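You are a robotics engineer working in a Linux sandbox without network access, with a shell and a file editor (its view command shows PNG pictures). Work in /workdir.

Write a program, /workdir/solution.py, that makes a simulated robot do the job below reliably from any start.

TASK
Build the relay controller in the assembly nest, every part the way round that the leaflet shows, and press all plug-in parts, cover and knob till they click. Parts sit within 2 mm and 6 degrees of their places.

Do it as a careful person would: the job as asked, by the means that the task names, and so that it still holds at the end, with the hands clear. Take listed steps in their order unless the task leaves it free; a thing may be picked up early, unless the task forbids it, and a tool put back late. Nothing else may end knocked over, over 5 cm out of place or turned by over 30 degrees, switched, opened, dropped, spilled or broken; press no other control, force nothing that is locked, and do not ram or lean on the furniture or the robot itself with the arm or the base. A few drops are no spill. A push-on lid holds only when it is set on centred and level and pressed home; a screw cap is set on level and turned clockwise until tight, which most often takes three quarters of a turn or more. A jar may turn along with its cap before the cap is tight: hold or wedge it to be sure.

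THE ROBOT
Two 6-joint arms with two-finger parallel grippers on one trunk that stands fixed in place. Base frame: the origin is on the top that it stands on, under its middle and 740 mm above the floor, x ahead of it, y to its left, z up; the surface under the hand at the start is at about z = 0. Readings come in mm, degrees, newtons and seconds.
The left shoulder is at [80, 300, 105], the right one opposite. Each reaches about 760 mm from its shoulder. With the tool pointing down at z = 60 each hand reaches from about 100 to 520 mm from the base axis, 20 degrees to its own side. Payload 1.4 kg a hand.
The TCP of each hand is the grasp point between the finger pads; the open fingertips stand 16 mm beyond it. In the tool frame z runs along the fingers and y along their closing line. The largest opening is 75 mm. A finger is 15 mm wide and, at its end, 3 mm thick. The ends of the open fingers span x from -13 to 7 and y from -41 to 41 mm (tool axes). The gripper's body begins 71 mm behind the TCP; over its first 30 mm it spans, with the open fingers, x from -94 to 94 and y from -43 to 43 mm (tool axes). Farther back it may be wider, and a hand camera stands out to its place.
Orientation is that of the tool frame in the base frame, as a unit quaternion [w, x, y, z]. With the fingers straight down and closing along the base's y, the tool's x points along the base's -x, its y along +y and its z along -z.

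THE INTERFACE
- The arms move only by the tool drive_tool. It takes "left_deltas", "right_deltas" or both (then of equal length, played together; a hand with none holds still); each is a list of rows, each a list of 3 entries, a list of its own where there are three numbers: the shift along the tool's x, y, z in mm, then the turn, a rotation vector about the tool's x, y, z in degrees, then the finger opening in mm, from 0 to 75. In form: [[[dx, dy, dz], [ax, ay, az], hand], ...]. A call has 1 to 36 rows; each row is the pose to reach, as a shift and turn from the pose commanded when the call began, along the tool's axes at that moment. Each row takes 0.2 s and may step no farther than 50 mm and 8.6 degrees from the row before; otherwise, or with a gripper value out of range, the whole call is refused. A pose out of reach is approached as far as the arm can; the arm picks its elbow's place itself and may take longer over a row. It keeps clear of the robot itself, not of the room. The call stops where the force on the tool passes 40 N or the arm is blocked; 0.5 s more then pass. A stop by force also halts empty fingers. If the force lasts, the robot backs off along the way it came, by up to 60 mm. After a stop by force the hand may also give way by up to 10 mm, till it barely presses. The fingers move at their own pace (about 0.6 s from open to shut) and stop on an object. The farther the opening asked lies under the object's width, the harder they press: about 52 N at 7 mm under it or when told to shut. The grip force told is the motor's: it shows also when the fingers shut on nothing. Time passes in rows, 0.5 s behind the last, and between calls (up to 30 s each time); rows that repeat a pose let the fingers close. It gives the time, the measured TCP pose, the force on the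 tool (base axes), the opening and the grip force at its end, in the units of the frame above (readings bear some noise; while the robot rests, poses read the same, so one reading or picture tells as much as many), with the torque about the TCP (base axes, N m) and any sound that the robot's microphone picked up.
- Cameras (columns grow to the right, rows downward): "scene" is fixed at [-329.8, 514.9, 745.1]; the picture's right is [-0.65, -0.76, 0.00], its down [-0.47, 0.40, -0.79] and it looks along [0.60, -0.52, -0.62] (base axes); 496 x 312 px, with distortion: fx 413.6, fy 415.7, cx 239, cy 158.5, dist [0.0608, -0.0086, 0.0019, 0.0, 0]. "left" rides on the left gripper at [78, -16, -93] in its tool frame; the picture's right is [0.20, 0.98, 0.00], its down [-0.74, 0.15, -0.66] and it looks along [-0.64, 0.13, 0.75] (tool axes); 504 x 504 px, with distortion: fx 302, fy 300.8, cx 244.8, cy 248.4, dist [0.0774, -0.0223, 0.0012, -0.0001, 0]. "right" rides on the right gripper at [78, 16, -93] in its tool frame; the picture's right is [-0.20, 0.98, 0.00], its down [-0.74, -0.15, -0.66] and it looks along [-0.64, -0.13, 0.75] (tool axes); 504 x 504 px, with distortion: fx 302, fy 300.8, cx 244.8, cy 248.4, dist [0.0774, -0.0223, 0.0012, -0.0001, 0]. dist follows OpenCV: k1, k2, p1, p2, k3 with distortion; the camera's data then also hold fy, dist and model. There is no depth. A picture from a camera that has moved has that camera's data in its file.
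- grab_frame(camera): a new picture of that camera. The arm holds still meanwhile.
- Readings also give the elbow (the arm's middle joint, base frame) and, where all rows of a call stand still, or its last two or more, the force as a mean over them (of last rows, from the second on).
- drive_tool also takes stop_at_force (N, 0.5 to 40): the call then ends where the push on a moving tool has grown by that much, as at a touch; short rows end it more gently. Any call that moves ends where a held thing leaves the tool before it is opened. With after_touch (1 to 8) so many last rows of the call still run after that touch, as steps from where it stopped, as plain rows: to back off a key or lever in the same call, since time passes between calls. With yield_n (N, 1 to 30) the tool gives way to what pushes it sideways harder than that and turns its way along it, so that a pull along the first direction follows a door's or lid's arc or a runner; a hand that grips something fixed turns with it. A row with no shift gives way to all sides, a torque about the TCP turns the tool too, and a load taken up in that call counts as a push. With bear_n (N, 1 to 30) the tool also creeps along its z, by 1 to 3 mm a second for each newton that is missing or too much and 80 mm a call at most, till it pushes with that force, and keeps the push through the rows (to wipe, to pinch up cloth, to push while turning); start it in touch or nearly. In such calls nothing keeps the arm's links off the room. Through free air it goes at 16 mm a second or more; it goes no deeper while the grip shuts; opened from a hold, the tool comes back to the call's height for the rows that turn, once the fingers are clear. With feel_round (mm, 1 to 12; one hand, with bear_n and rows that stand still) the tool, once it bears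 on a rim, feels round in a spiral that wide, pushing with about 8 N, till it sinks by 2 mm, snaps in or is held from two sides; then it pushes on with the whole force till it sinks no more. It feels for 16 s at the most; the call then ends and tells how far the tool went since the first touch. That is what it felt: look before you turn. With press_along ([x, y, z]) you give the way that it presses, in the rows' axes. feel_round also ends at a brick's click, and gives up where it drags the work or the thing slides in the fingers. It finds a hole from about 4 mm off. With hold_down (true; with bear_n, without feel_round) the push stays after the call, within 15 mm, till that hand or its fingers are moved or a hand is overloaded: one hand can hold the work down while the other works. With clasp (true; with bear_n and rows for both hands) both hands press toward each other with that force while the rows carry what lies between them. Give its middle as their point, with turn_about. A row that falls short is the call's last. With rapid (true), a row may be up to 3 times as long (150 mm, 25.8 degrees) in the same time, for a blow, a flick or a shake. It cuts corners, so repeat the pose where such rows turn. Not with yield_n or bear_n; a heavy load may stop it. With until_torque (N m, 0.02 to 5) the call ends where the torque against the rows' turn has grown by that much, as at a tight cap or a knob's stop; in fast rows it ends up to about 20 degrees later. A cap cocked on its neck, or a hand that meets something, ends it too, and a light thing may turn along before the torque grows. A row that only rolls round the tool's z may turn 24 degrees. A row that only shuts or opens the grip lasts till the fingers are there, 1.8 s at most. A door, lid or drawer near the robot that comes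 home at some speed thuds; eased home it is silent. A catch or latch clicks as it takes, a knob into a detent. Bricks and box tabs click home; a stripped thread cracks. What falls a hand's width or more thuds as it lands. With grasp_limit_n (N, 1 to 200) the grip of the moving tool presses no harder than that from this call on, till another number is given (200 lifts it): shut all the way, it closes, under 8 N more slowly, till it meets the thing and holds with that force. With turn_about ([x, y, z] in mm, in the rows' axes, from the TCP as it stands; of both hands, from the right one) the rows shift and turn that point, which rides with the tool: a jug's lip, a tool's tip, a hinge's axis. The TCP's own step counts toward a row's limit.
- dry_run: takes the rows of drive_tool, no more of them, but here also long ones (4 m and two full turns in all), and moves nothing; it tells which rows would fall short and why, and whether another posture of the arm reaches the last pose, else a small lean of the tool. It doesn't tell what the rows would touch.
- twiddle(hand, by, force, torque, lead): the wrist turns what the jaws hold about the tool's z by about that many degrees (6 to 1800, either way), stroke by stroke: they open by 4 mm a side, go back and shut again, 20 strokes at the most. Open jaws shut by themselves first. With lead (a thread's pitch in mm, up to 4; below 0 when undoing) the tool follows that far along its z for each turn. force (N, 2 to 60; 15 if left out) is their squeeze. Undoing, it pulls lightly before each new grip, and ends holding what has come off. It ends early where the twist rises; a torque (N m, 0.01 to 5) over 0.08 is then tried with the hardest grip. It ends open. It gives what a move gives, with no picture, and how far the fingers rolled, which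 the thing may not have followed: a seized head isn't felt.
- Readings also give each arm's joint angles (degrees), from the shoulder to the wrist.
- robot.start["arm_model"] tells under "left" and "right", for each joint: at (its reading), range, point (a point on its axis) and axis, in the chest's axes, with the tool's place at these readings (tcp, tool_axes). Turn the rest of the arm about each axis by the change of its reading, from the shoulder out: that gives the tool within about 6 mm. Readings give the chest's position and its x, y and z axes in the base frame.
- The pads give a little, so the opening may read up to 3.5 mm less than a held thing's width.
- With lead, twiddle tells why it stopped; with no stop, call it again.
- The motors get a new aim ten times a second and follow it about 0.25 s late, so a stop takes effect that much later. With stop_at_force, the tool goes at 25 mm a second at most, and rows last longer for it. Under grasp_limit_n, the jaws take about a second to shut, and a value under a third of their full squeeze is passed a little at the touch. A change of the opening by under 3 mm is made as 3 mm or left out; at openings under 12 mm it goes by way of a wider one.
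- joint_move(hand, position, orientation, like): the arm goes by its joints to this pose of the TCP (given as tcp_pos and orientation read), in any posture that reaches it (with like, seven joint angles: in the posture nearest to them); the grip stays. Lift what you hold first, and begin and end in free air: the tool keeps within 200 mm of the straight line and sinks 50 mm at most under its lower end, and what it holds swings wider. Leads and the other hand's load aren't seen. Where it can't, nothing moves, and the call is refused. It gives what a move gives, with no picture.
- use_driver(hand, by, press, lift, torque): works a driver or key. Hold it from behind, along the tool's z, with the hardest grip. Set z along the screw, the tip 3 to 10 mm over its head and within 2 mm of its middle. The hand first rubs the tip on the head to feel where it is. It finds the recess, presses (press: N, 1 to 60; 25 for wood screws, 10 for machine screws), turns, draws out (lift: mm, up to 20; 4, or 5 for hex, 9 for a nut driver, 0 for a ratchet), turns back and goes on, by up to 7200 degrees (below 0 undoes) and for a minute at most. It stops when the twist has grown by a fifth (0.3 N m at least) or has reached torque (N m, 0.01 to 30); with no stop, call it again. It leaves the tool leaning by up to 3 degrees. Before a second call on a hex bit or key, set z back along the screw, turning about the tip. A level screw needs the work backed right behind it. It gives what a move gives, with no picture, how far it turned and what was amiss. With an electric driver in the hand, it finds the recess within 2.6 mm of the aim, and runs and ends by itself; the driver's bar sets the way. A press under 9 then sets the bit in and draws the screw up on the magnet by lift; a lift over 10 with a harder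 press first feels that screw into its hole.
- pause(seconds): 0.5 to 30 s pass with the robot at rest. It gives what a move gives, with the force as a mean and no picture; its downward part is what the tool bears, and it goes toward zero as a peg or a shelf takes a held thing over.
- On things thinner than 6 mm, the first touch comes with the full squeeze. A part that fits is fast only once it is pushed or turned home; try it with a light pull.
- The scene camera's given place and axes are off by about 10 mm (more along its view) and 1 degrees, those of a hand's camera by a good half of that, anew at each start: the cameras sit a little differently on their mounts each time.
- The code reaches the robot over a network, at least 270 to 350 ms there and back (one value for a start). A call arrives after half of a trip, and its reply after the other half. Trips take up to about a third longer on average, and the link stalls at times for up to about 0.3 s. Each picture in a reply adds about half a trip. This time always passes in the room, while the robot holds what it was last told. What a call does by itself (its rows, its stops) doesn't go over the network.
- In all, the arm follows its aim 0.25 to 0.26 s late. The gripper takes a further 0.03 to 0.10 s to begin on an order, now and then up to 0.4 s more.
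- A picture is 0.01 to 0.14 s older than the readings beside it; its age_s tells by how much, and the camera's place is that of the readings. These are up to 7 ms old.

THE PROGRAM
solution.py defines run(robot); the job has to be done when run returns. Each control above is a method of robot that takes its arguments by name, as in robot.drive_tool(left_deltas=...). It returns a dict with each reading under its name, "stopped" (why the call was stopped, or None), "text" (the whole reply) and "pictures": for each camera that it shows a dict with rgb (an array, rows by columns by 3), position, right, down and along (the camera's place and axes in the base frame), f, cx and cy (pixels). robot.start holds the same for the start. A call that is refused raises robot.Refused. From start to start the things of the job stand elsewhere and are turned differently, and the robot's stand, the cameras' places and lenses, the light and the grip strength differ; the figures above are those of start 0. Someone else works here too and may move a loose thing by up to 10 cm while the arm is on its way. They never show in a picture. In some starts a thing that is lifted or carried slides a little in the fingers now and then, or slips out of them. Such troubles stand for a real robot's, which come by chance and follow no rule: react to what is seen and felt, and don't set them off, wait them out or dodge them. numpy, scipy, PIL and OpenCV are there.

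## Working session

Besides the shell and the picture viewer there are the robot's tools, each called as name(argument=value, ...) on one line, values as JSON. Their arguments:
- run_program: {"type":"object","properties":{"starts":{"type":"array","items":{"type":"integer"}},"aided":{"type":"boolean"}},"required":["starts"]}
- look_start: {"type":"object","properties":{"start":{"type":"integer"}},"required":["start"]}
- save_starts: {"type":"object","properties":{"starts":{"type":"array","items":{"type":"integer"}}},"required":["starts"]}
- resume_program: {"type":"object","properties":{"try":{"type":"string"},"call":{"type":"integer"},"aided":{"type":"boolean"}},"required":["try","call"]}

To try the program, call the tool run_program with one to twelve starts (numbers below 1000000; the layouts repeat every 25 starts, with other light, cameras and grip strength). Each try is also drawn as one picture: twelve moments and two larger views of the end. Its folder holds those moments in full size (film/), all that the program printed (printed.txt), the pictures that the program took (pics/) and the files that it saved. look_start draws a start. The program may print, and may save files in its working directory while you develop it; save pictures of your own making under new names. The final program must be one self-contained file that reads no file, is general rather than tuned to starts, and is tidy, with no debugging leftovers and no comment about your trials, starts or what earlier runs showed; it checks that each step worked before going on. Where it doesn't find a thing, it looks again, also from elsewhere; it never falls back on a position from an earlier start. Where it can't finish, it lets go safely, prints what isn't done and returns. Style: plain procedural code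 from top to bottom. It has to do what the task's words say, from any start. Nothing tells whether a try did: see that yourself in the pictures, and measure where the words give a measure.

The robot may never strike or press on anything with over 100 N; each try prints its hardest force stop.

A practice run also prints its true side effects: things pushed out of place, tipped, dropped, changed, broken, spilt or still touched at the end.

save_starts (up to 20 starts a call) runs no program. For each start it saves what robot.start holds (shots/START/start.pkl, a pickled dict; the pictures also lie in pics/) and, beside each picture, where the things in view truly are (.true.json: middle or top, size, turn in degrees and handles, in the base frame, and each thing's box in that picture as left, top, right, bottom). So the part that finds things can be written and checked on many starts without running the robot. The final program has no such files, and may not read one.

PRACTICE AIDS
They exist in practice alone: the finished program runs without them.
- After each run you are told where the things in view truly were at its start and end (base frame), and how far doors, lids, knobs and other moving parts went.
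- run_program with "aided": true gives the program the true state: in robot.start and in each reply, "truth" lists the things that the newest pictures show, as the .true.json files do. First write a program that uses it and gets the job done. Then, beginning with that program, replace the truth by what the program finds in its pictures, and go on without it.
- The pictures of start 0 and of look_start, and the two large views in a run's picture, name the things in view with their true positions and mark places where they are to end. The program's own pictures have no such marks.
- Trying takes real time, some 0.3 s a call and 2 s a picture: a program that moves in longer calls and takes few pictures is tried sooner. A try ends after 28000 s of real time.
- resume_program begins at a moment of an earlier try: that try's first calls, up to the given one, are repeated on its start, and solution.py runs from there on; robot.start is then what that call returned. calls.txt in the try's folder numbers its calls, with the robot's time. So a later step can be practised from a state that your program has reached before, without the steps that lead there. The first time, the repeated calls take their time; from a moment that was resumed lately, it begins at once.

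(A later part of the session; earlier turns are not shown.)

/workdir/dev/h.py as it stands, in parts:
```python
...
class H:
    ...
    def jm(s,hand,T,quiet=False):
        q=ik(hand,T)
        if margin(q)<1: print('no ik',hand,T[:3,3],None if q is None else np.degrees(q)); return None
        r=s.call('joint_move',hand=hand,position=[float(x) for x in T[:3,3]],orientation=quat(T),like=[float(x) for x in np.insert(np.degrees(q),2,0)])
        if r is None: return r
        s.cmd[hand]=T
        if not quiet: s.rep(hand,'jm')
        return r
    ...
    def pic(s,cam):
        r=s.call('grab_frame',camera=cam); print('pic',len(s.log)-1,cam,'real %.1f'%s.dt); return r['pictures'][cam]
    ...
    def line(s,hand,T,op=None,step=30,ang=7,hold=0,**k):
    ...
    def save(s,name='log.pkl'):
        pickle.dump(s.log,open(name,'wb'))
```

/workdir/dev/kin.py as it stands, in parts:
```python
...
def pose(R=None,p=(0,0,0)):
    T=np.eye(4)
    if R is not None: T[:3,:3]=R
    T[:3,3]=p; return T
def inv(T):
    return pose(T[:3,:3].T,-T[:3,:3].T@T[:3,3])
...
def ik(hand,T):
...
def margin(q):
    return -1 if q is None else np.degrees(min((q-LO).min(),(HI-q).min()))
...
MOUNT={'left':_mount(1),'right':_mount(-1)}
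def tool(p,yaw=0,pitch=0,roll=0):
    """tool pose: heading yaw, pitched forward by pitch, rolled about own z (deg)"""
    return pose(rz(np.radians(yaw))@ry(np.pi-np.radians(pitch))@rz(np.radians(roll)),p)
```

```bash
cd /workdir; ls runs/005_start0 runs/005_start0/pics; head -c 5000 runs/005_start0/printed.txt; cat runs/005_start0/calls.txt | head -30; cat > dev/mont.py <<'E'
import sys
from PIL import Image,ImageDraw
def mont(files,out,cols=3,scale=1,rot=False,crop=None):
    ims=[]
    for f in files:
        im=Image.open(f).convert('RGB')
        if crop: im=im.crop(crop)
        if rot: im=im.rotate(180)
        if scale!=1: im=im.resize((int(im.width*scale),int(im.height*scale)),Image.BICUBIC)
        ImageDraw.Draw(im).text((2,2),f.split('/')[-1][:-4],fill=(255,0,255)); ims.append(im)
    w=max(i.width for i in ims); h=max(i.height for i in ims); cols=min(cols,len(ims))
    W=Image.new('RGB',(w*cols,h*((len(ims)+cols-1)//cols)))
    for i,im in enumerate(ims): W.paste(im,((i%cols)*w,(i//cols)*h))
    W.save(out)
if __name__=='__main__':
    import argparse
    a=argparse.ArgumentParser(); a.add_argument('files',nargs='+'); a.add_argument('-o',default='/workdir/v/m.png'); a.add_argument('-c',type=int,default=3); a.add_argument('-s',type=float,default=1); a.add_argument('-r',action='store_true'); a.add_argument('--crop')
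    a=a.parse_args(); mont(a.files,a.o,a.c,a.s,a.r,None if not a.crop else tuple(map(int,a.crop.split(','))))
E
python3 dev/mont.py -r $(ls runs/005_start0/pics/*.png | grep -v 000_)
```

```text
runs/005_start0:
calls.txt
film
film.png
log.pkl
pics
printed.txt
solution.py

runs/005_start0/pics:
000_left.json
000_left.png
000_right.json
000_right.png
000_scene.json
000_scene.png
006_right.json
006_right.png
008_right.json
008_right.png
010_right.json
010_right.png
013_right.json
013_right.png
015_right.json
015_right.png
017_right.json
017_right.png
021_left.json
021_left.png
023_left.json
023_left.png
026_left.json
026_left.png
jm 1 right t 1.3 real 1.9 cmd [ 320. -296.  220.] err [-2.2 -0.8  0.3] [ 0.13  0.19 -0.09] dq [-0.24 -0.22  0.08  0.34 -0.12 -0.08] F [0.0, 0.1, 2.3] gap 75.0  []
t: 1.3
left_tcp_pos: [399.3, 295.9, 116.5]
left_orientation: [-0.007, 0.0, 1.0, -0.004]
left_contact_force: [1.0, -0.3, -0.3]
left_ft_torque: [0.02, 0.0, 0.01]
left_finger_gap: 75.0
left_grip_force: 0.0
left_joint angles: [0.4, 25.7, 0.0, 75.0, 80.0, 89.6, 0.5]
left_elbow: [195.0, 298.9, 342.8]
right_tcp_pos: [317.8, -296.8, 220.3]
right_orientation: [0.172, 0.001, 0.985, 0.001]
right_contact_force: [0.0, 0.1, 2.3]
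right_ft_torque: [-0.01, 0.04, -0.03]
right_finger_gap: 75.0
right_grip_force: 0.2
right_joint angles: [0.7, -7.8, 0.0, 89.5, 78.5, 90.2, 0.8]
right_elbow: [43.8, -300.2, 367.1]
chest position: [-0.1, 0.2, 105.0]
chest axes: [[1.0, 0.0, 0.0], [0.0, 1.0, 0.0], [0.0, 0.0, 1.0]]
dict_keys(['stopped', 'text', 't', 'left_tcp_pos', 'left_orientation', 'left_contact_force', 'left_ft_torque', 'left_finger_gap', 'left_grip_force', 'left_joint angles', 'left_elbow', 'right_tcp_pos', 'right_orientation', 'right_contact_force', 'right_ft_torque', 'right_finger_gap', 'right_grip_force', 'right_joint angles', 'right_elbow', 'chest position', 'chest axes', 'truth', 'pictures'])
jm 2 left t 2.7 real 1.9 cmd [320. 296. 220.] err [-1.3  0.   2.1] [-0.13 -0.04  0.09] dq [-0.14 -0.12 -0.42  0.54 -0.12  0.02] F [-1.9, 0.9, -1.9] gap 75.0  []
ln 3 left t 3.8 real 1.1 cmd [320. 296. 240.] err [-0.5  0.5 -1.5] [-0.13 -0.28  0.09] dq [-0.24 -0.5   0.89 -0.6  -0.22 -0.08] F [-2.6, -0.1, -2.5] gap 75.0  []
t: 3.8
left_tcp_pos: [319.5, 296.5, 238.5]
left_orientation: [0.176, -0.001, 0.984, -0.001]
left_contact_force: [-2.6, -0.1, -2.5]
left_ft_torque: [-0.02, -0.08, 0.02]
left_finger_gap: 75.0
left_grip_force: 0.1
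left_joint angles: [0.7, -6.2, 0.0, 83.7, 82.3, 90.1, 0.8]
left_elbow: [51.1, 300.2, 366.9]
right_tcp_pos: [317.9, -296.5, 220.3]
right_orientation: [0.172, 0.001, 0.985, 0.001]
right_contact_force: [-0.5, 0.1, 0.7]
right_ft_torque: [-0.02, 0.02, -0.01]
right_finger_gap: 75.0
right_grip_force: 0.0
right_joint angles: [0.8, -7.8, 0.0, 89.5, 78.5, 90.2, 0.9]
right_elbow: [43.8, -300.2, 367.1]
left joints allow a turn about the tool's z of: [120.0, -120.0]
chest position: [-0.1, 0.2, 105.0]
chest axes: [[1.0, 0.0, 0.0], [0.0, 1.0, 0.0], [0.0, 0.0, 1.0]]
dict_keys(['stopped', 'text', 't', 'left_tcp_pos', 'left_orientation', 'left_contact_force', 'left_ft_torque', 'left_finger_gap', 'left_grip_force', 'left_joint angles', 'left_elbow', 'right_tcp_pos', 'right_orientation', 'right_contact_force', 'right_ft_torque', 'right_finger_gap', 'right_grip_force', 'right_joint angles', 'right_elbow', "left joints allow a turn about the tool's z of", 'chest position', 'chest axes', 'truth', 'pictures'])
jm 4 right t 5.1 real 1.6 cmd [ 540. -200.  290.] err [ 0.1 -1.2  0.9] [-0.13 -0.35 -0.26] dq [-0.09 -0.26  0.46 -0.43  0.33 -0.11] F [-4.8, -0.9, -4.9] gap 75.0  []
pic 5 right real 2.7
jm 6 right t 6.9 real 1.2 cmd [ 500. -200.  220.] err [ 1.7 -0.5 -0.5] [-0.22  0.1  -0.15] dq [-0.02  0.48 -0.43  0.1   0.25 -0.03] F [3.2, 0.0, 1.6] gap 75.0  []
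pic 7 right real 1.6
jm 8 right t 8.7 real 1.4 cmd [ 460. -200.  150.] err [ 1.  -0.4 -0.9] [-0.22  0.1  -0.15] dq [-0.02  0.23 -0.14  0.09  0.18 -0.07] F [1.9, 0.8, 0.3] gap 75.0  []
pic 9 right real 1.6
jm 10 right t 11.0 real 1.9 cmd [540. -90. 290.] err [ 0.4 -1.4  1.6] [-0.08 -0.3  -0.09] dq [-0.13 -0.3   0.31 -0.36  0.16 -0.08] F [-3.5, -2.6, -3.2] gap 75.0  []
pic 11 right real 1.8
jm 12 right t 12.9 real 1.4 cmd [500. -90. 220.] err [ 1.5 -2.1 -0.5] [-0.17  0.11 -0.25] dq [-0.27  0.3  -0.2   0.12  0.05 -0.08] F [4.7, 2.7, 2.1] gap 75.0  []
pic 13 right real 1.4
jm 14 right t 14.7 real 1.1 cmd [460. -90. 150.] err [ 1.4  0.4 -1.3] [-0.08  0.22  0.06] dq [-0.07  0.53 -0.37  0.12 -0.08 -0.06] F [2.3, 0.7, 2.4] gap 75.0  []
pic 15 right real 1.4
jm 16 right t 16.5 real 1.4 cmd [ 320. -296.  220.] err [ 0.1 -0.1 -2. ] [-0.32  0.42 -0.17] dq [ 0.26  0.28  0.18 -0.06  0.58  0.32] F [1.5, -0.1, 0.3] gap 75.0  []
jm 17 left t 18.2 real 2.1 cmd [540.  40. 290.] err [ 1.2 -2.7  1.8] [-0.29 -0.62 -0.47] dq [ 0.1  -0.22  0.46 -1.   -0.17 -0.28] F [-4.8, 3.9, -4.9] gap 75.0  []
pic 18 left real 1.5
jm 19 left t 20.2 real 1.2 cmd [500.  40. 220.] err [ 2.1 -1.1  3.2] [ 0.   -0.14 -0.21] dq [-0.15  0.46 -1.09  0.4  -0.19 -0.26] F [2.6, -1.8, 1.6] gap 75.0  []
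pic 20 left real 1.3
jm 21 left t 22.0 real 1.3 cmd [460.  40. 150.] err [ 1.2 -0.2 -1.7] [ 0.35  0.35 -0.31] dq [-0.13  0.54 -0.48  0.39 -0.29 -0.27] F [3.7, -1.1, 0.7] gap 75.0  []
pic 22 left real 1.8
taken
[{'name': 'dark grey housing base', 'centre': [164.0, 83.0, 7.0], 'size': [213.0, 56.0, 14.0], 'yaw': 46.0, 'tilt': 0, 'foot_top_z': [0.0, 14.0]}, {'name': 'blue main board', 'centre': [350.0, 210.0, 13.0], 'size': [192.0, 44.0, 27.0], 'yaw': -90.0, 'tilt': 0, 'foot_top_z': [0.0, 27.0]}, {'name': 'yellow plug-in relay', 'centre': [393.0, 7.0, 7.0], 'size': [13.0, 29.0, 30.0],1 1.3 s joint_move
2 2.7 s joint_move
3 3.8 s drive_tool
4 5.1 s joint_move
5 5.4 s grab_frame
6 6.9 s joint_move
7 7.2 s grab_frame
8 8.7 s joint_move
9 9.0 s grab_frame
10 11.0 s joint_move
11 11.3 s grab_frame
12 12.9 s joint_move
13 13.2 s grab_frame
14 14.7 s joint_move
15 15.0 s grab_frame
16 16.5 s joint_move
17 18.2 s joint_move
18 18.5 s grab_frame
19 20.2 s joint_move
20 20.5 s grab_frame
21 22.0 s joint_move
22 22.3 s grab_frame
```

View /workdir/v/m.png

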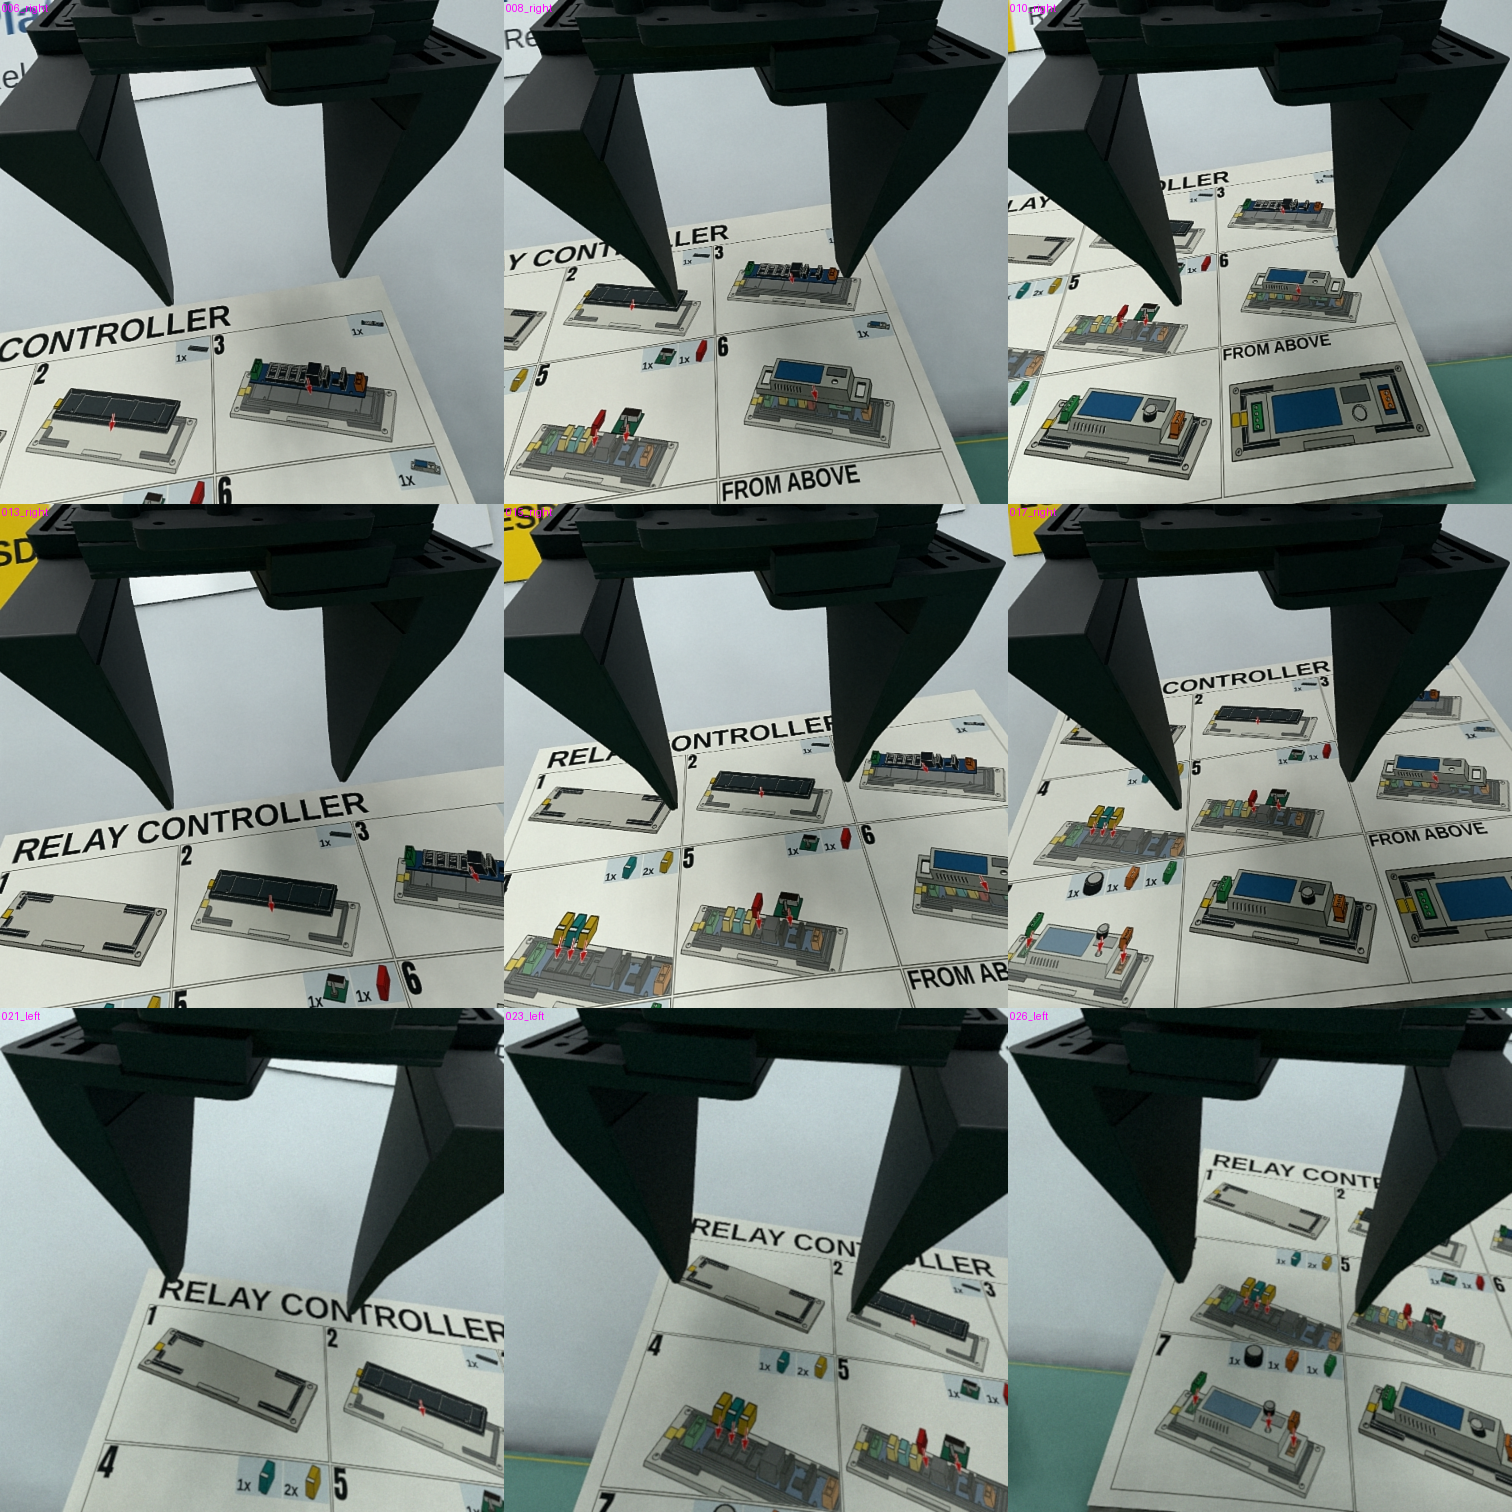

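```bash
cd /workdir
cat >> dev/h.py <<'E'
def view(hand,target,dist,az,el,px=(245,130),minz=25,prefer=None):
    """tool pose whose camera sees target at pixel px from azimuth az/elevation el (direction target->camera)"""
    d=np.array([(px[0]-244.8)/302,(px[1]-248.4)/301,1.0]); d/=np.linalg.norm(d)
    az,el=np.radians([az,el]); u=-np.array([np.cos(el)*np.cos(az),np.cos(el)*np.sin(az),np.sin(el)])
    R0=Rot.align_vectors([u],[d])[0].as_matrix(); best=None
    for a in np.radians(np.arange(0,360,5)):
        T=pose(Rot.from_rotvec(u*a).as_matrix()@R0,np.array(target)-u*dist)@inv(MOUNT[hand])
        q=ik(hand,T); m=margin(q)
        pts=np.array([[x,y,z,1] for x,z in((-13,16),(7,16),(-94,-71),(94,-93),(-94,-101)) for y in(-43,43)])@T.T
        if m<3 or pts[:,2].min()<minz: continue
        s=min(m,15)-20*T[2,2]
        if best is None or s>best[0]: best=(s,T)
    return None if best is None else best[1]
E
cat > solution.py <<'E'
import sys,os
sys.path.insert(0,'/workdir/dev')
from h import *
def run(robot):
    h=H(robot)
    h.jm('right',tool([320,-296,220],0,20),1)
    h.jm('left',tool([320,296,220],0,20),1)
    # leaflet close
    for p in ([560,35,128],[560,-75,128],[525,35,72],[525,-75,72],[525,-200,72],[560,-200,128]):
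        if h.jm('right',tool(np.array(p)+[-25,0,40],10,38),1): h.pic('right')
    h.jm('right',tool([320,-296,220],0,20),1)
    # gripper views
    for roll,op in ((0,75),(90,75),(-90,75),(-90,0),(45,30)):
        h.jm('left',tool([330,110,130],0,0,roll),1)
        h.line('left',h.cmd['left'],op,hold=4)
        for az,el,d,z in ((-90,0,230,200),(-90,-10,330,260)):
            T=view('right',[345,110,z],d,az,el)
            if T is not None and h.jm('right',T,1): h.pic('right')
    for op in (75,40,20,0):
        h.line('left',h.cmd['left'],op,hold=4); h.pic('left')
    h.jm('right',tool([320,-296,220],0,20),1)
    h.jm('left',tool([320,296,220],0,20),1)
    for az,el,d in ((180,75,260),(180,55,230),(-90,60,240),(-135,50,220),(90,70,240),(0,75,260),(-45,60,240),(135,60,240),(180,80,180),(-90,85,190)):
        T=view('right',[300,-80,5],d,az,el,minz=50)
        if T is not None and h.jm('right',T,1): h.pic('right')
    h.save()
E
cd dev; python3 - <<'E'
from h import *
for az,el,d,z in ((-90,0,230,200),(-90,-10,330,260)):
    T=view('right',[345,110,z],d,az,el); print(T[:3,3],T[:3,2],np.degrees(ik('right',T)))
for az,el,d in ((180,75,260),(180,55,230),(-90,60,240),(-135,50,220),(90,70,240),(0,75,260),(-45,60,240),(135,60,240),(180,80,180),(-90,85,190)):
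    T=view('right',[300,-80,5],d,az,el,minz=50)
    if T is None: print(None); continue
    print(T[:3,3],T[:3,2],np.degrees(ik('right',T)))
E
```

```text
[345.07  -6.07 243.51] [ 0.    0.94 -0.33] [ 28.77  -3.54 103.84  26.1   34.33 -42.98]
[ 330.18 -109.89  262.77] [ 0.11  0.98 -0.15] [  8.65 -23.44 124.24  18.39  17.42 -59.61]
[ 291.72 -110.96  154.  ] [ 0.02  0.24 -0.97] [25.47  3.16 97.09 72.9  78.02 58.01]
[269.05 -81.55 125.01] [ 0.27  0.01 -0.96] [ 47.34   3.97  99.52  65.43 100.86  36.4 ]
[ 300.39 -105.35  135.93] [-0.    0.18 -0.98] [ 41.71   6.58  94.11  72.41  82.14 -59.06]
[ 275.67 -104.96  114.22] [ 0.25  0.25 -0.94] [ 43.64  -5.41 112.2   52.77  89.38 -12.45]
[303.83 -77.61 138.29] [-0.03 -0.01 -1.  ] [ 34.81  10.63  89.95  81.14  89.43 108.33]
[ 327.31 -122.13  148.9 ] [-0.16  0.32 -0.93] [ 15.89   7.43  96.95  79.85  69.1  110.35]
[ 327.97 -163.72  104.97] [-0.21  0.63 -0.74] [ -0.59  11.69 112.65  71.59  50.77  96.82]
[268.7  -71.61 134.37] [ 0.23 -0.06 -0.97] [ 45.97   0.11 101.75  71.08 101.77  98.49]
[328.7  -95.13  77.15] [-0.15  0.12 -0.98] [28.17 26.26 85.36 72.68 80.17 35.83]
[278.11 -49.17  84.05] [ 0.17 -0.21 -0.96] [ 62.94  21.23  92.78  72.27 104.13 -67.78]
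```

```bash
cd /workdir; sed -i 's/\[330,110,130\]/[330,150,130]/; s/\[345,110,z\]/[345,150,z]/; s/((-90,0,230,200),(-90,-10,330,260))/((-90,0,260,200),(-90,-10,360,260))/; s/,(0,75,260),(-45,60,240)/,(0,75,260)/' solution.py
```

```text
(no output)
```

run_program(starts=[0])

```text
start 0: the program ran to its end; ended at 78 s after 71 calls; force stops 0; side effects: none; picture: runs/006_start0/film.png
truly, at the start (base frame, mm): dark grey housing base middle [164.0, 83.0, 7.0], turned 46.0 degrees; blue main board middle [350.0, 210.0, 13.0], turned -90.0 degrees; yellow plug-in relay middle [393.0, 7.0, 7.0], turned -144.0 degrees; teal plug-in relay middle [355.0, -190.0, 13.0], turned 0.0 degrees; yellow plug-in relay middle [411.0, -112.0, 7.0], turned 19.0 degrees; red fuse carrier middle [311.0, -173.0, 23.0], turned 170.0 degrees; green terminal plug middle [175.0, -241.0, 7.0], turned -100.0 degrees; orange terminal plug middle [461.0, -321.0, 7.0], turned 106.0 degrees; small display board middle [401.0, -479.0, 18.0], turned -52.0 degrees; pale grey housing cover middle [560.0, 268.0, 20.0], turned 42.0 degrees; black knob middle [128.0, -157.0, 8.0], turned 67.0 degrees; foam kit tray middle [300.0, -340.0, 7.0], turned -90.0 degrees; controller leaflet middle [616.0, -87.0, 133.0], turned -89.0 degrees; finished goods bin middle [635.0, -570.0, 30.0], turned -90.0 degrees
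truly, at the end (base frame, mm): dark grey housing base middle [164.0, 83.0, 7.0], turned 46.0 degrees; blue main board middle [350.0, 210.0, 13.0], turned -90.0 degrees; yellow plug-in relay middle [393.0, 7.0, 7.0], turned -144.0 degrees; teal plug-in relay middle [355.0, -190.0, 13.0], turned 0.0 degrees; yellow plug-in relay middle [411.0, -112.0, 7.0], turned 19.0 degrees; red fuse carrier middle [311.0, -173.0, 23.0], turned 170.0 degrees; green terminal plug middle [175.0, -241.0, 7.0], turned -100.0 degrees; orange terminal plug middle [461.0, -321.0, 7.0], turned 106.0 degrees; small display board middle [401.0, -479.0, 18.0], turned -52.0 degrees; pale grey housing cover middle [560.0, 268.0, 20.0], turned 42.0 degrees; black knob middle [128.0, -157.0, 8.0], turned 67.0 degrees; foam kit tray middle [300.0, -340.0, 7.0], turned -90.0 degrees; controller leaflet middle [616.0, -87.0, 133.0], turned -89.0 degrees
no ik right [535.  35. 168.] None
pic 4 right real 2.1
pic 6 right real 2.9
pic 8 right real 2.3
pic 10 right real 1.9
pic 12 right real 2.3
ln 15 left t 16.4 real 1.5 cmd [330. 150. 130.] err [ 1.5 -1.6 -3.8] [-0.34  0.   -0.11] dq [-0.03  0.26  0.52 -0.98 -0.4  -0.13] F [-0.1, 0.2, -0.9] gap 75.0  []
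pic 17 right real 3.2
pic 19 right real 2.8
ln 21 left t 23.3 real 1.3 cmd [330. 150. 130.] err [ 0.   0.3 -1.3] [0.08 0.24 0.16] dq [-0.1   0.28  0.04 -0.02  0.    0.1 ] F [1.9, -1.0, 0.2] gap 75.0  []
pic 23 right real 1.6
pic 25 right real 1.6
ln 27 left t 30.5 real 1.6 cmd [330. 150. 130.] err [ 0.6 -0.7 -1. ] [ 0.08  0.24 -0.32] dq [ 0.07  0.53 -0.36  0.23  0.   -0.33] F [1.3, 0.2, 0.7] gap 75.0  []
pic 29 right real 1.4
pic 31 right real 1.6
ln 33 left t 37.1 real 1.7 cmd [330. 150. 130.] err [-0.1 -0.1 -0.4] [-0.  0.  0.] dq [-0.03  0.03  0.04 -0.07  0.    0.07] F [0.2, 0.0, 0.7] gap 0.0  []
pic 35 right real 1.6
pic 37 right real 2.3
ln 39 left t 44.2 real 1.9 cmd [330. 150. 130.] err [ 0.3  0.1 -0.1] [-0.09 -0.21  0.08] dq [-0.03 -0.13  0.15 -0.22  0.    0.07] F [1.1, -0.6, 0.7] gap 30.0  []
pic 41 right real 2.1
pic 43 right real 1.9
ln 44 left t 49.9 real 1.8 cmd [330. 150. 130.] err [ 0.1  0.1 -0.2] [ 0.06 -0.15  0.08] dq [-0.03 -0.13  0.15 -0.22  0.    0.07] F [-0.6, -0.7, -0.1] gap 74.8  []
pic 45 left real 1.7
ln 46 left t 52.4 real 1.9 cmd [330. 150. 130.] err [ 0.2  0.3 -0.2] [-0.04 -0.11  0.18] dq [-0.13 -0.13  0.15 -0.22  0.    0.07] F [0.2, 0.3, 0.0] gap 39.6  []
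pic 47 left real 2.1
ln 48 left t 54.8 real 1.9 cmd [330. 150. 130.] err [ 0.1  0.1 -0.2] [-0.04 -0.11  0.08] dq [-0.03 -0.13  0.15 -0.22  0.    0.07] F [-0.4, 0.0, -0.7] gap 19.6  []
pic 49 left real 1.8
ln 50 left t 57.3 real 1.9 cmd [330. 150. 130.] err [ 0.1  0.1 -0.2] [-0.04 -0.11  0.08] dq [-0.03 -0.13  0.15 -0.22  0.    0.07] F [-0.4, 1.2, 0.3] gap 0.0  []
pic 51 left real 1.6
pic 55 right real 1.8
pic 57 right real 2.7
pic 59 right real 1.7
pic 61 right real 1.8
pic 63 right real 2.4
pic 65 right real 1.6
pic 67 right real 1.7
pic 69 right real 2.0
pic 71 right real 1.9
```

```bash
cd /workdir; F=($(ls runs/006_start0/pics/*.png | grep -v 000_)); echo ${#F[@]}; python3 dev/mont.py -r ${F[@]:0:5} -o v/a.png;  python3 dev/mont.py -r ${F[@]:5:10} ${F[@]:17:2} -c 4 -s 0.75 -o v/b.png; python3 dev/mont.py -r ${F[@]:19:9} -o v/c.png
```

```text
28
```

View /workdir/v/a.png

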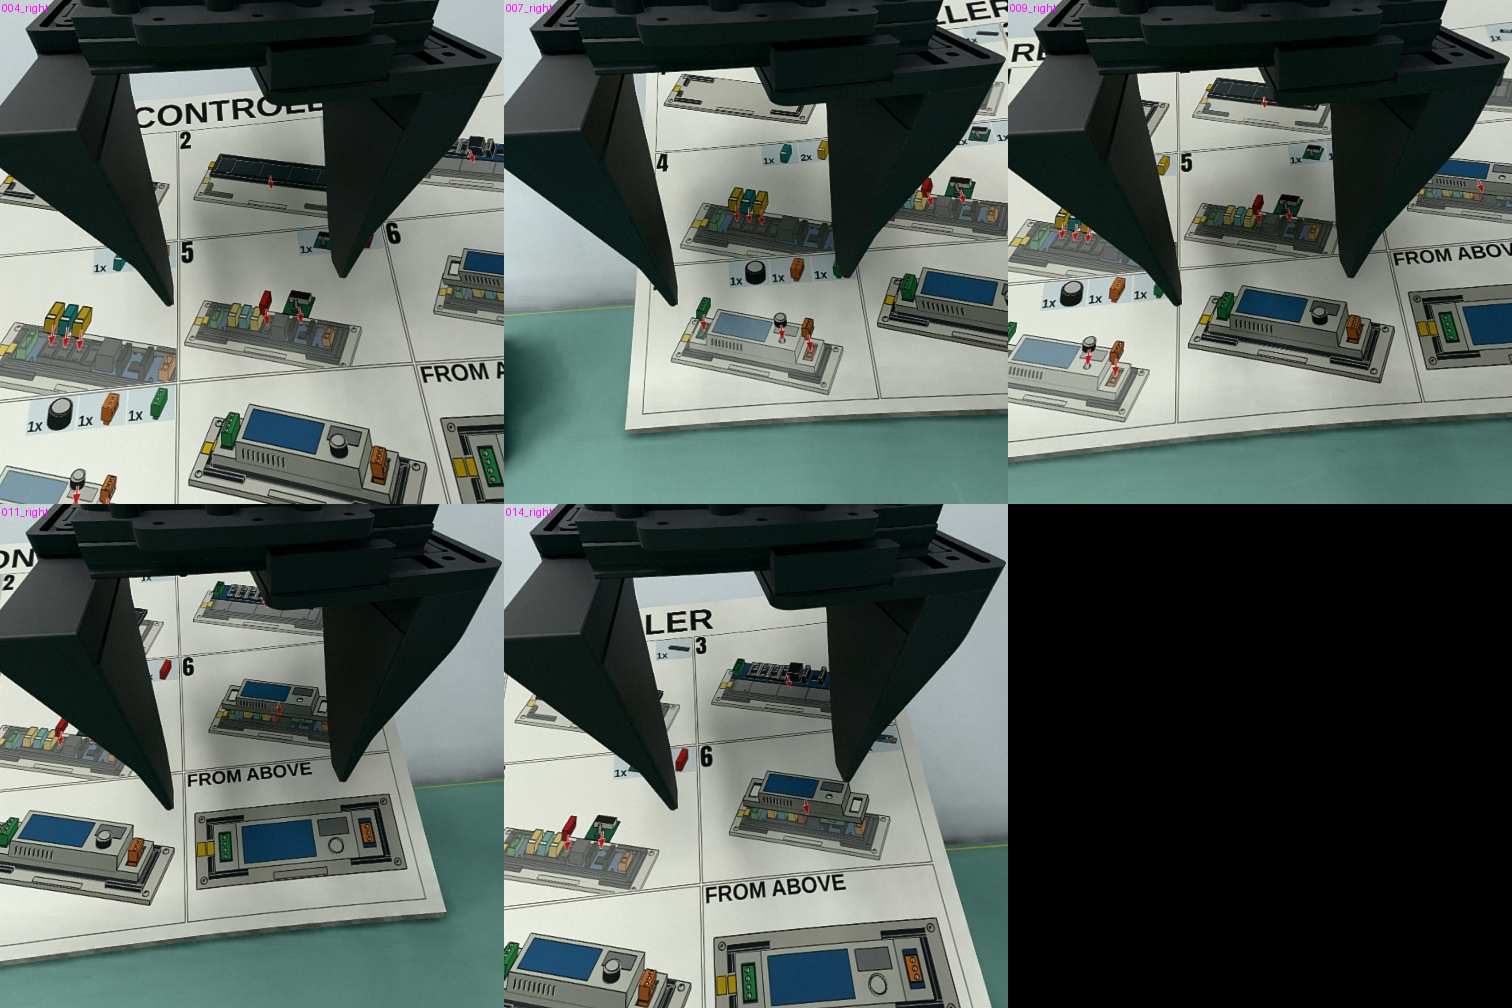

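View /workdir/v/b.png

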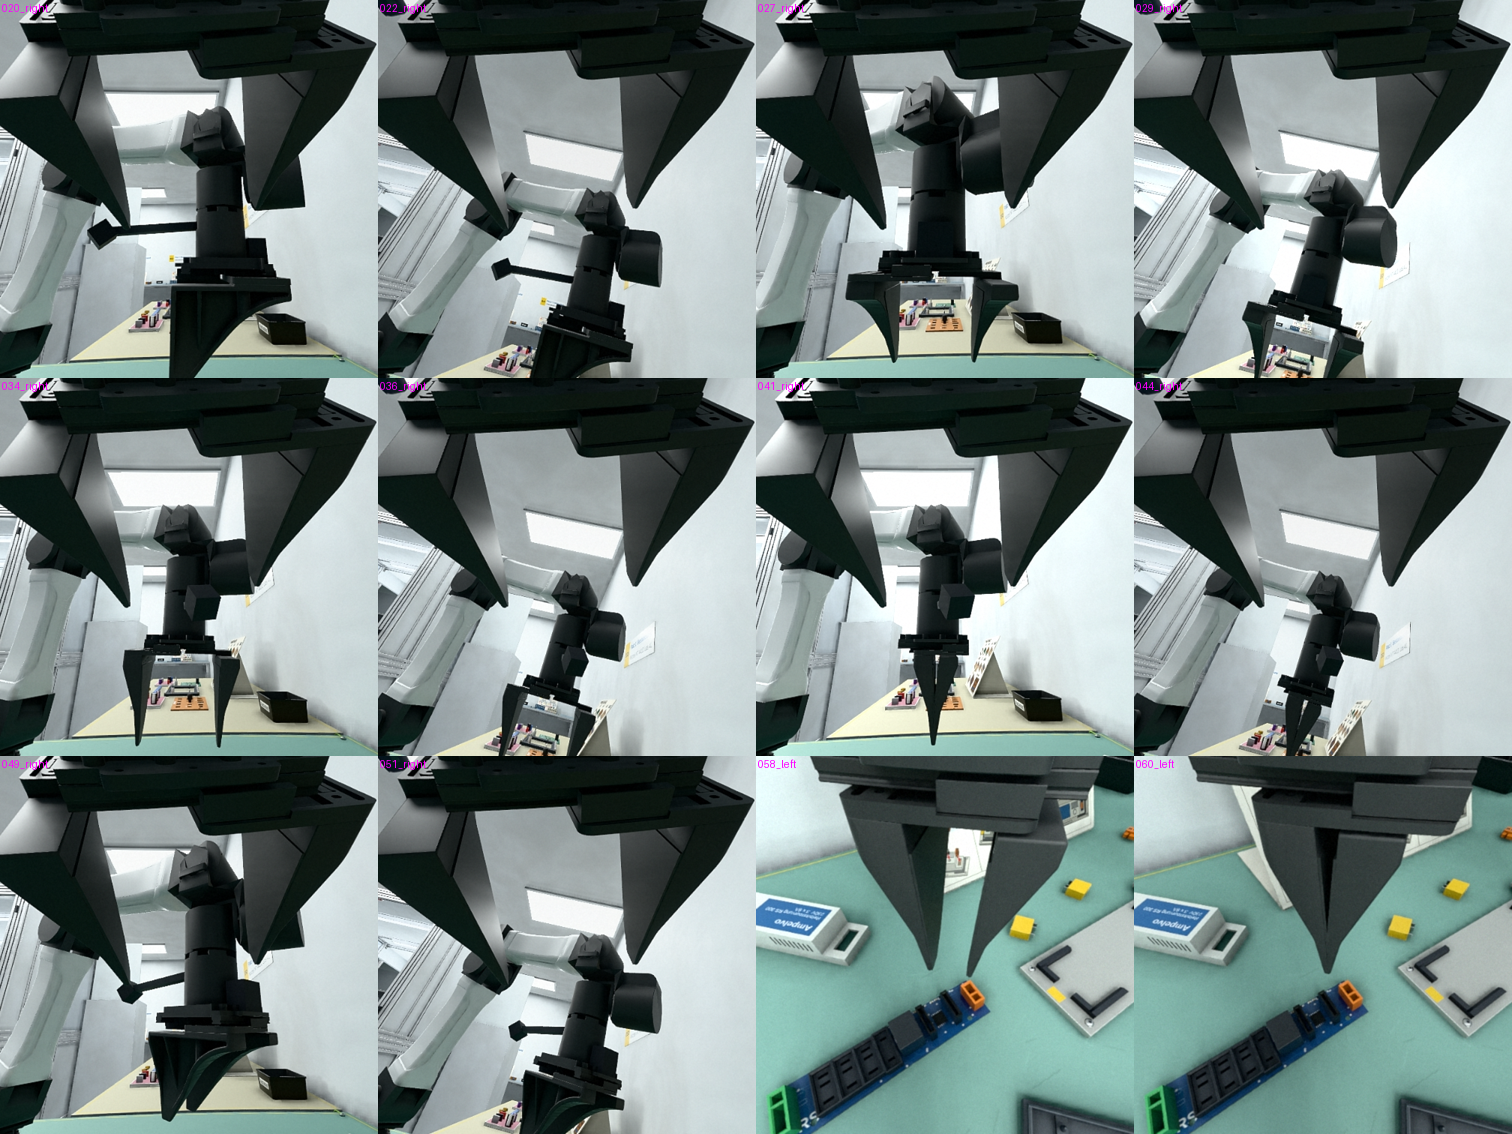

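View /workdir/v/c.png

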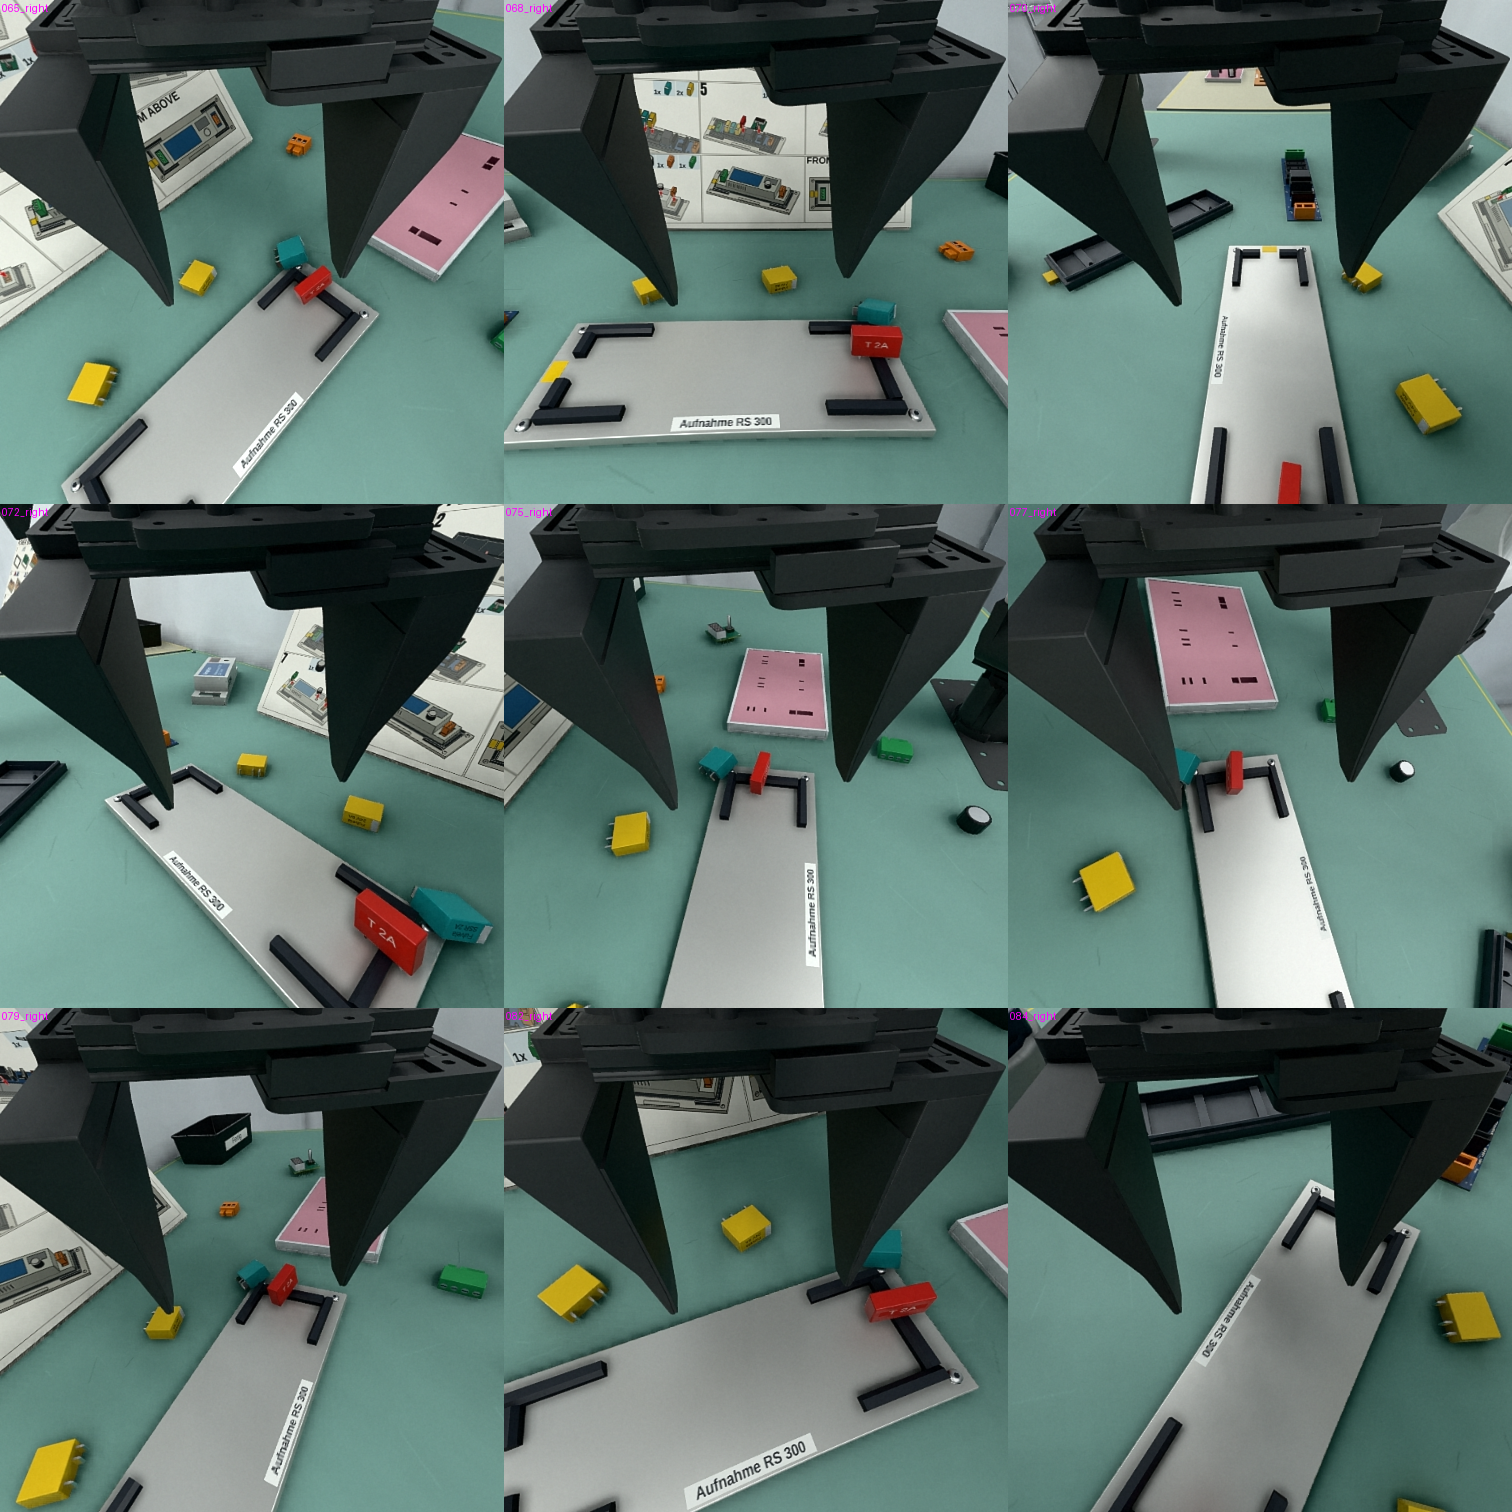

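```bash
cd /workdir; python3 - <<'E'
from PIL import Image,ImageDraw
W=Image.new('RGB',(252*6,252*4))
for i,n in enumerate(range(1,13)):
    for j,c in enumerate(['left','right']):
        im=Image.open(f'shots/{n}/pics/000_{c}.png').resize((252,252),Image.LANCZOS).rotate(180)
        ImageDraw.Draw(im).text((2,2),f'{n}{c}',fill=(255,0,255))
        k=i*2+j; W.paste(im,((k%6)*252,(k//6)*252))
W.save('v/a.png')
import cv2,numpy as np
for n in list(range(27))+[50]:
    o=[]
    for c in ['left','right']:
        g=cv2.imread(f'shots/{n}/pics/000_{c}.png')[:,:,1].astype(np.float32)
        noise=np.median(np.abs(cv2.Laplacian(g,-1)))
        gm=np.hypot(cv2.Sobel(g,-1,1,0),cv2.Sobel(g,-1,0,1)); gb=cv2.GaussianBlur(g,(0,0),2); gm2=np.hypot(cv2.Sobel(gb,-1,1,0),cv2.Sobel(gb,-1,0,1))
        m=(gm2>np.percentile(gm2,98))
        o+=[f'{c} noise {noise:.0f} sharp {np.percentile((gm/np.maximum(gm2,1))[m],90):.2f} mean {g.mean():.0f}']
    print(n,*o)
E
```

```text
0 left noise 4 sharp 2.34 mean 124 right noise 3 sharp 3.04 mean 111
1 left noise 5 sharp 2.59 mean 120 right noise 3 sharp 2.79 mean 142
2 left noise 3 sharp 2.73 mean 140 right noise 3 sharp 2.39 mean 106
3 left noise 4 sharp 2.92 mean 141 right noise 3 sharp 2.66 mean 147
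4 left noise 3 sharp 2.42 mean 128 right noise 5 sharp 2.25 mean 138
5 left noise 4 sharp 2.39 mean 119 right noise 5 sharp 2.05 mean 142
6 left noise 5 sharp 2.77 mean 109 right noise 2 sharp 2.01 mean 136
7 left noise 5 sharp 2.93 mean 118 right noise 3 sharp 2.68 mean 106
8 left noise 2 sharp 2.87 mean 144 right noise 2 sharp 2.21 mean 115
9 left noise 2 sharp 2.26 mean 154 right noise 3 sharp 2.26 mean 152
10 left noise 6 sharp 2.52 mean 141 right noise 2 sharp 2.30 mean 116
11 left noise 2 sharp 2.44 mean 150 right noise 5 sharp 2.55 mean 128
12 left noise 2 sharp 2.97 mean 99 right noise 5 sharp 2.38 mean 105
13 left noise 5 sharp 2.48 mean 137 right noise 2 sharp 2.07 mean 152
14 left noise 6 sharp 2.65 mean 160 right noise 2 sharp 2.69 mean 120
15 left noise 4 sharp 2.29 mean 150 right noise 6 sharp 2.45 mean 126
16 left noise 2 sharp 2.14 mean 155 right noise 2 sharp 2.43 mean 130
17 left noise 2 sharp 2.54 mean 127 right noise 2 sharp 2.28 mean 109
18 left noise 2 sharp 2.74 mean 138 right noise 3 sharp 2.45 mean 119
19 left noise 2 sharp 2.28 mean 132 right noise 2 sharp 2.37 mean 120
20 left noise 3 sharp 2.11 mean 128 right noise 2 sharp 2.53 mean 107
21 left noise 3 sharp 2.48 mean 126 right noise 2 sharp 2.28 mean 127
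22 left noise 5 sharp 2.43 mean 139 right noise 2 sharp 2.17 mean 129
23 left noise 3 sharp 2.58 mean 157 right noise 5 sharp 2.85 mean 150
24 left noise 2 sharp 2.57 mean 122 right noise 2 sharp 2.33 mean 110
25 left noise 3 sharp 2.62 mean 135 right noise 2 sharp 3.13 mean 126
26 left noise 6 sharp 2.69 mean 141 right noise 3 sharp 2.10 mean 148
50 left noise 4 sharp 2.24 mean 117 right noise 2 sharp 2.35 mean 125
```

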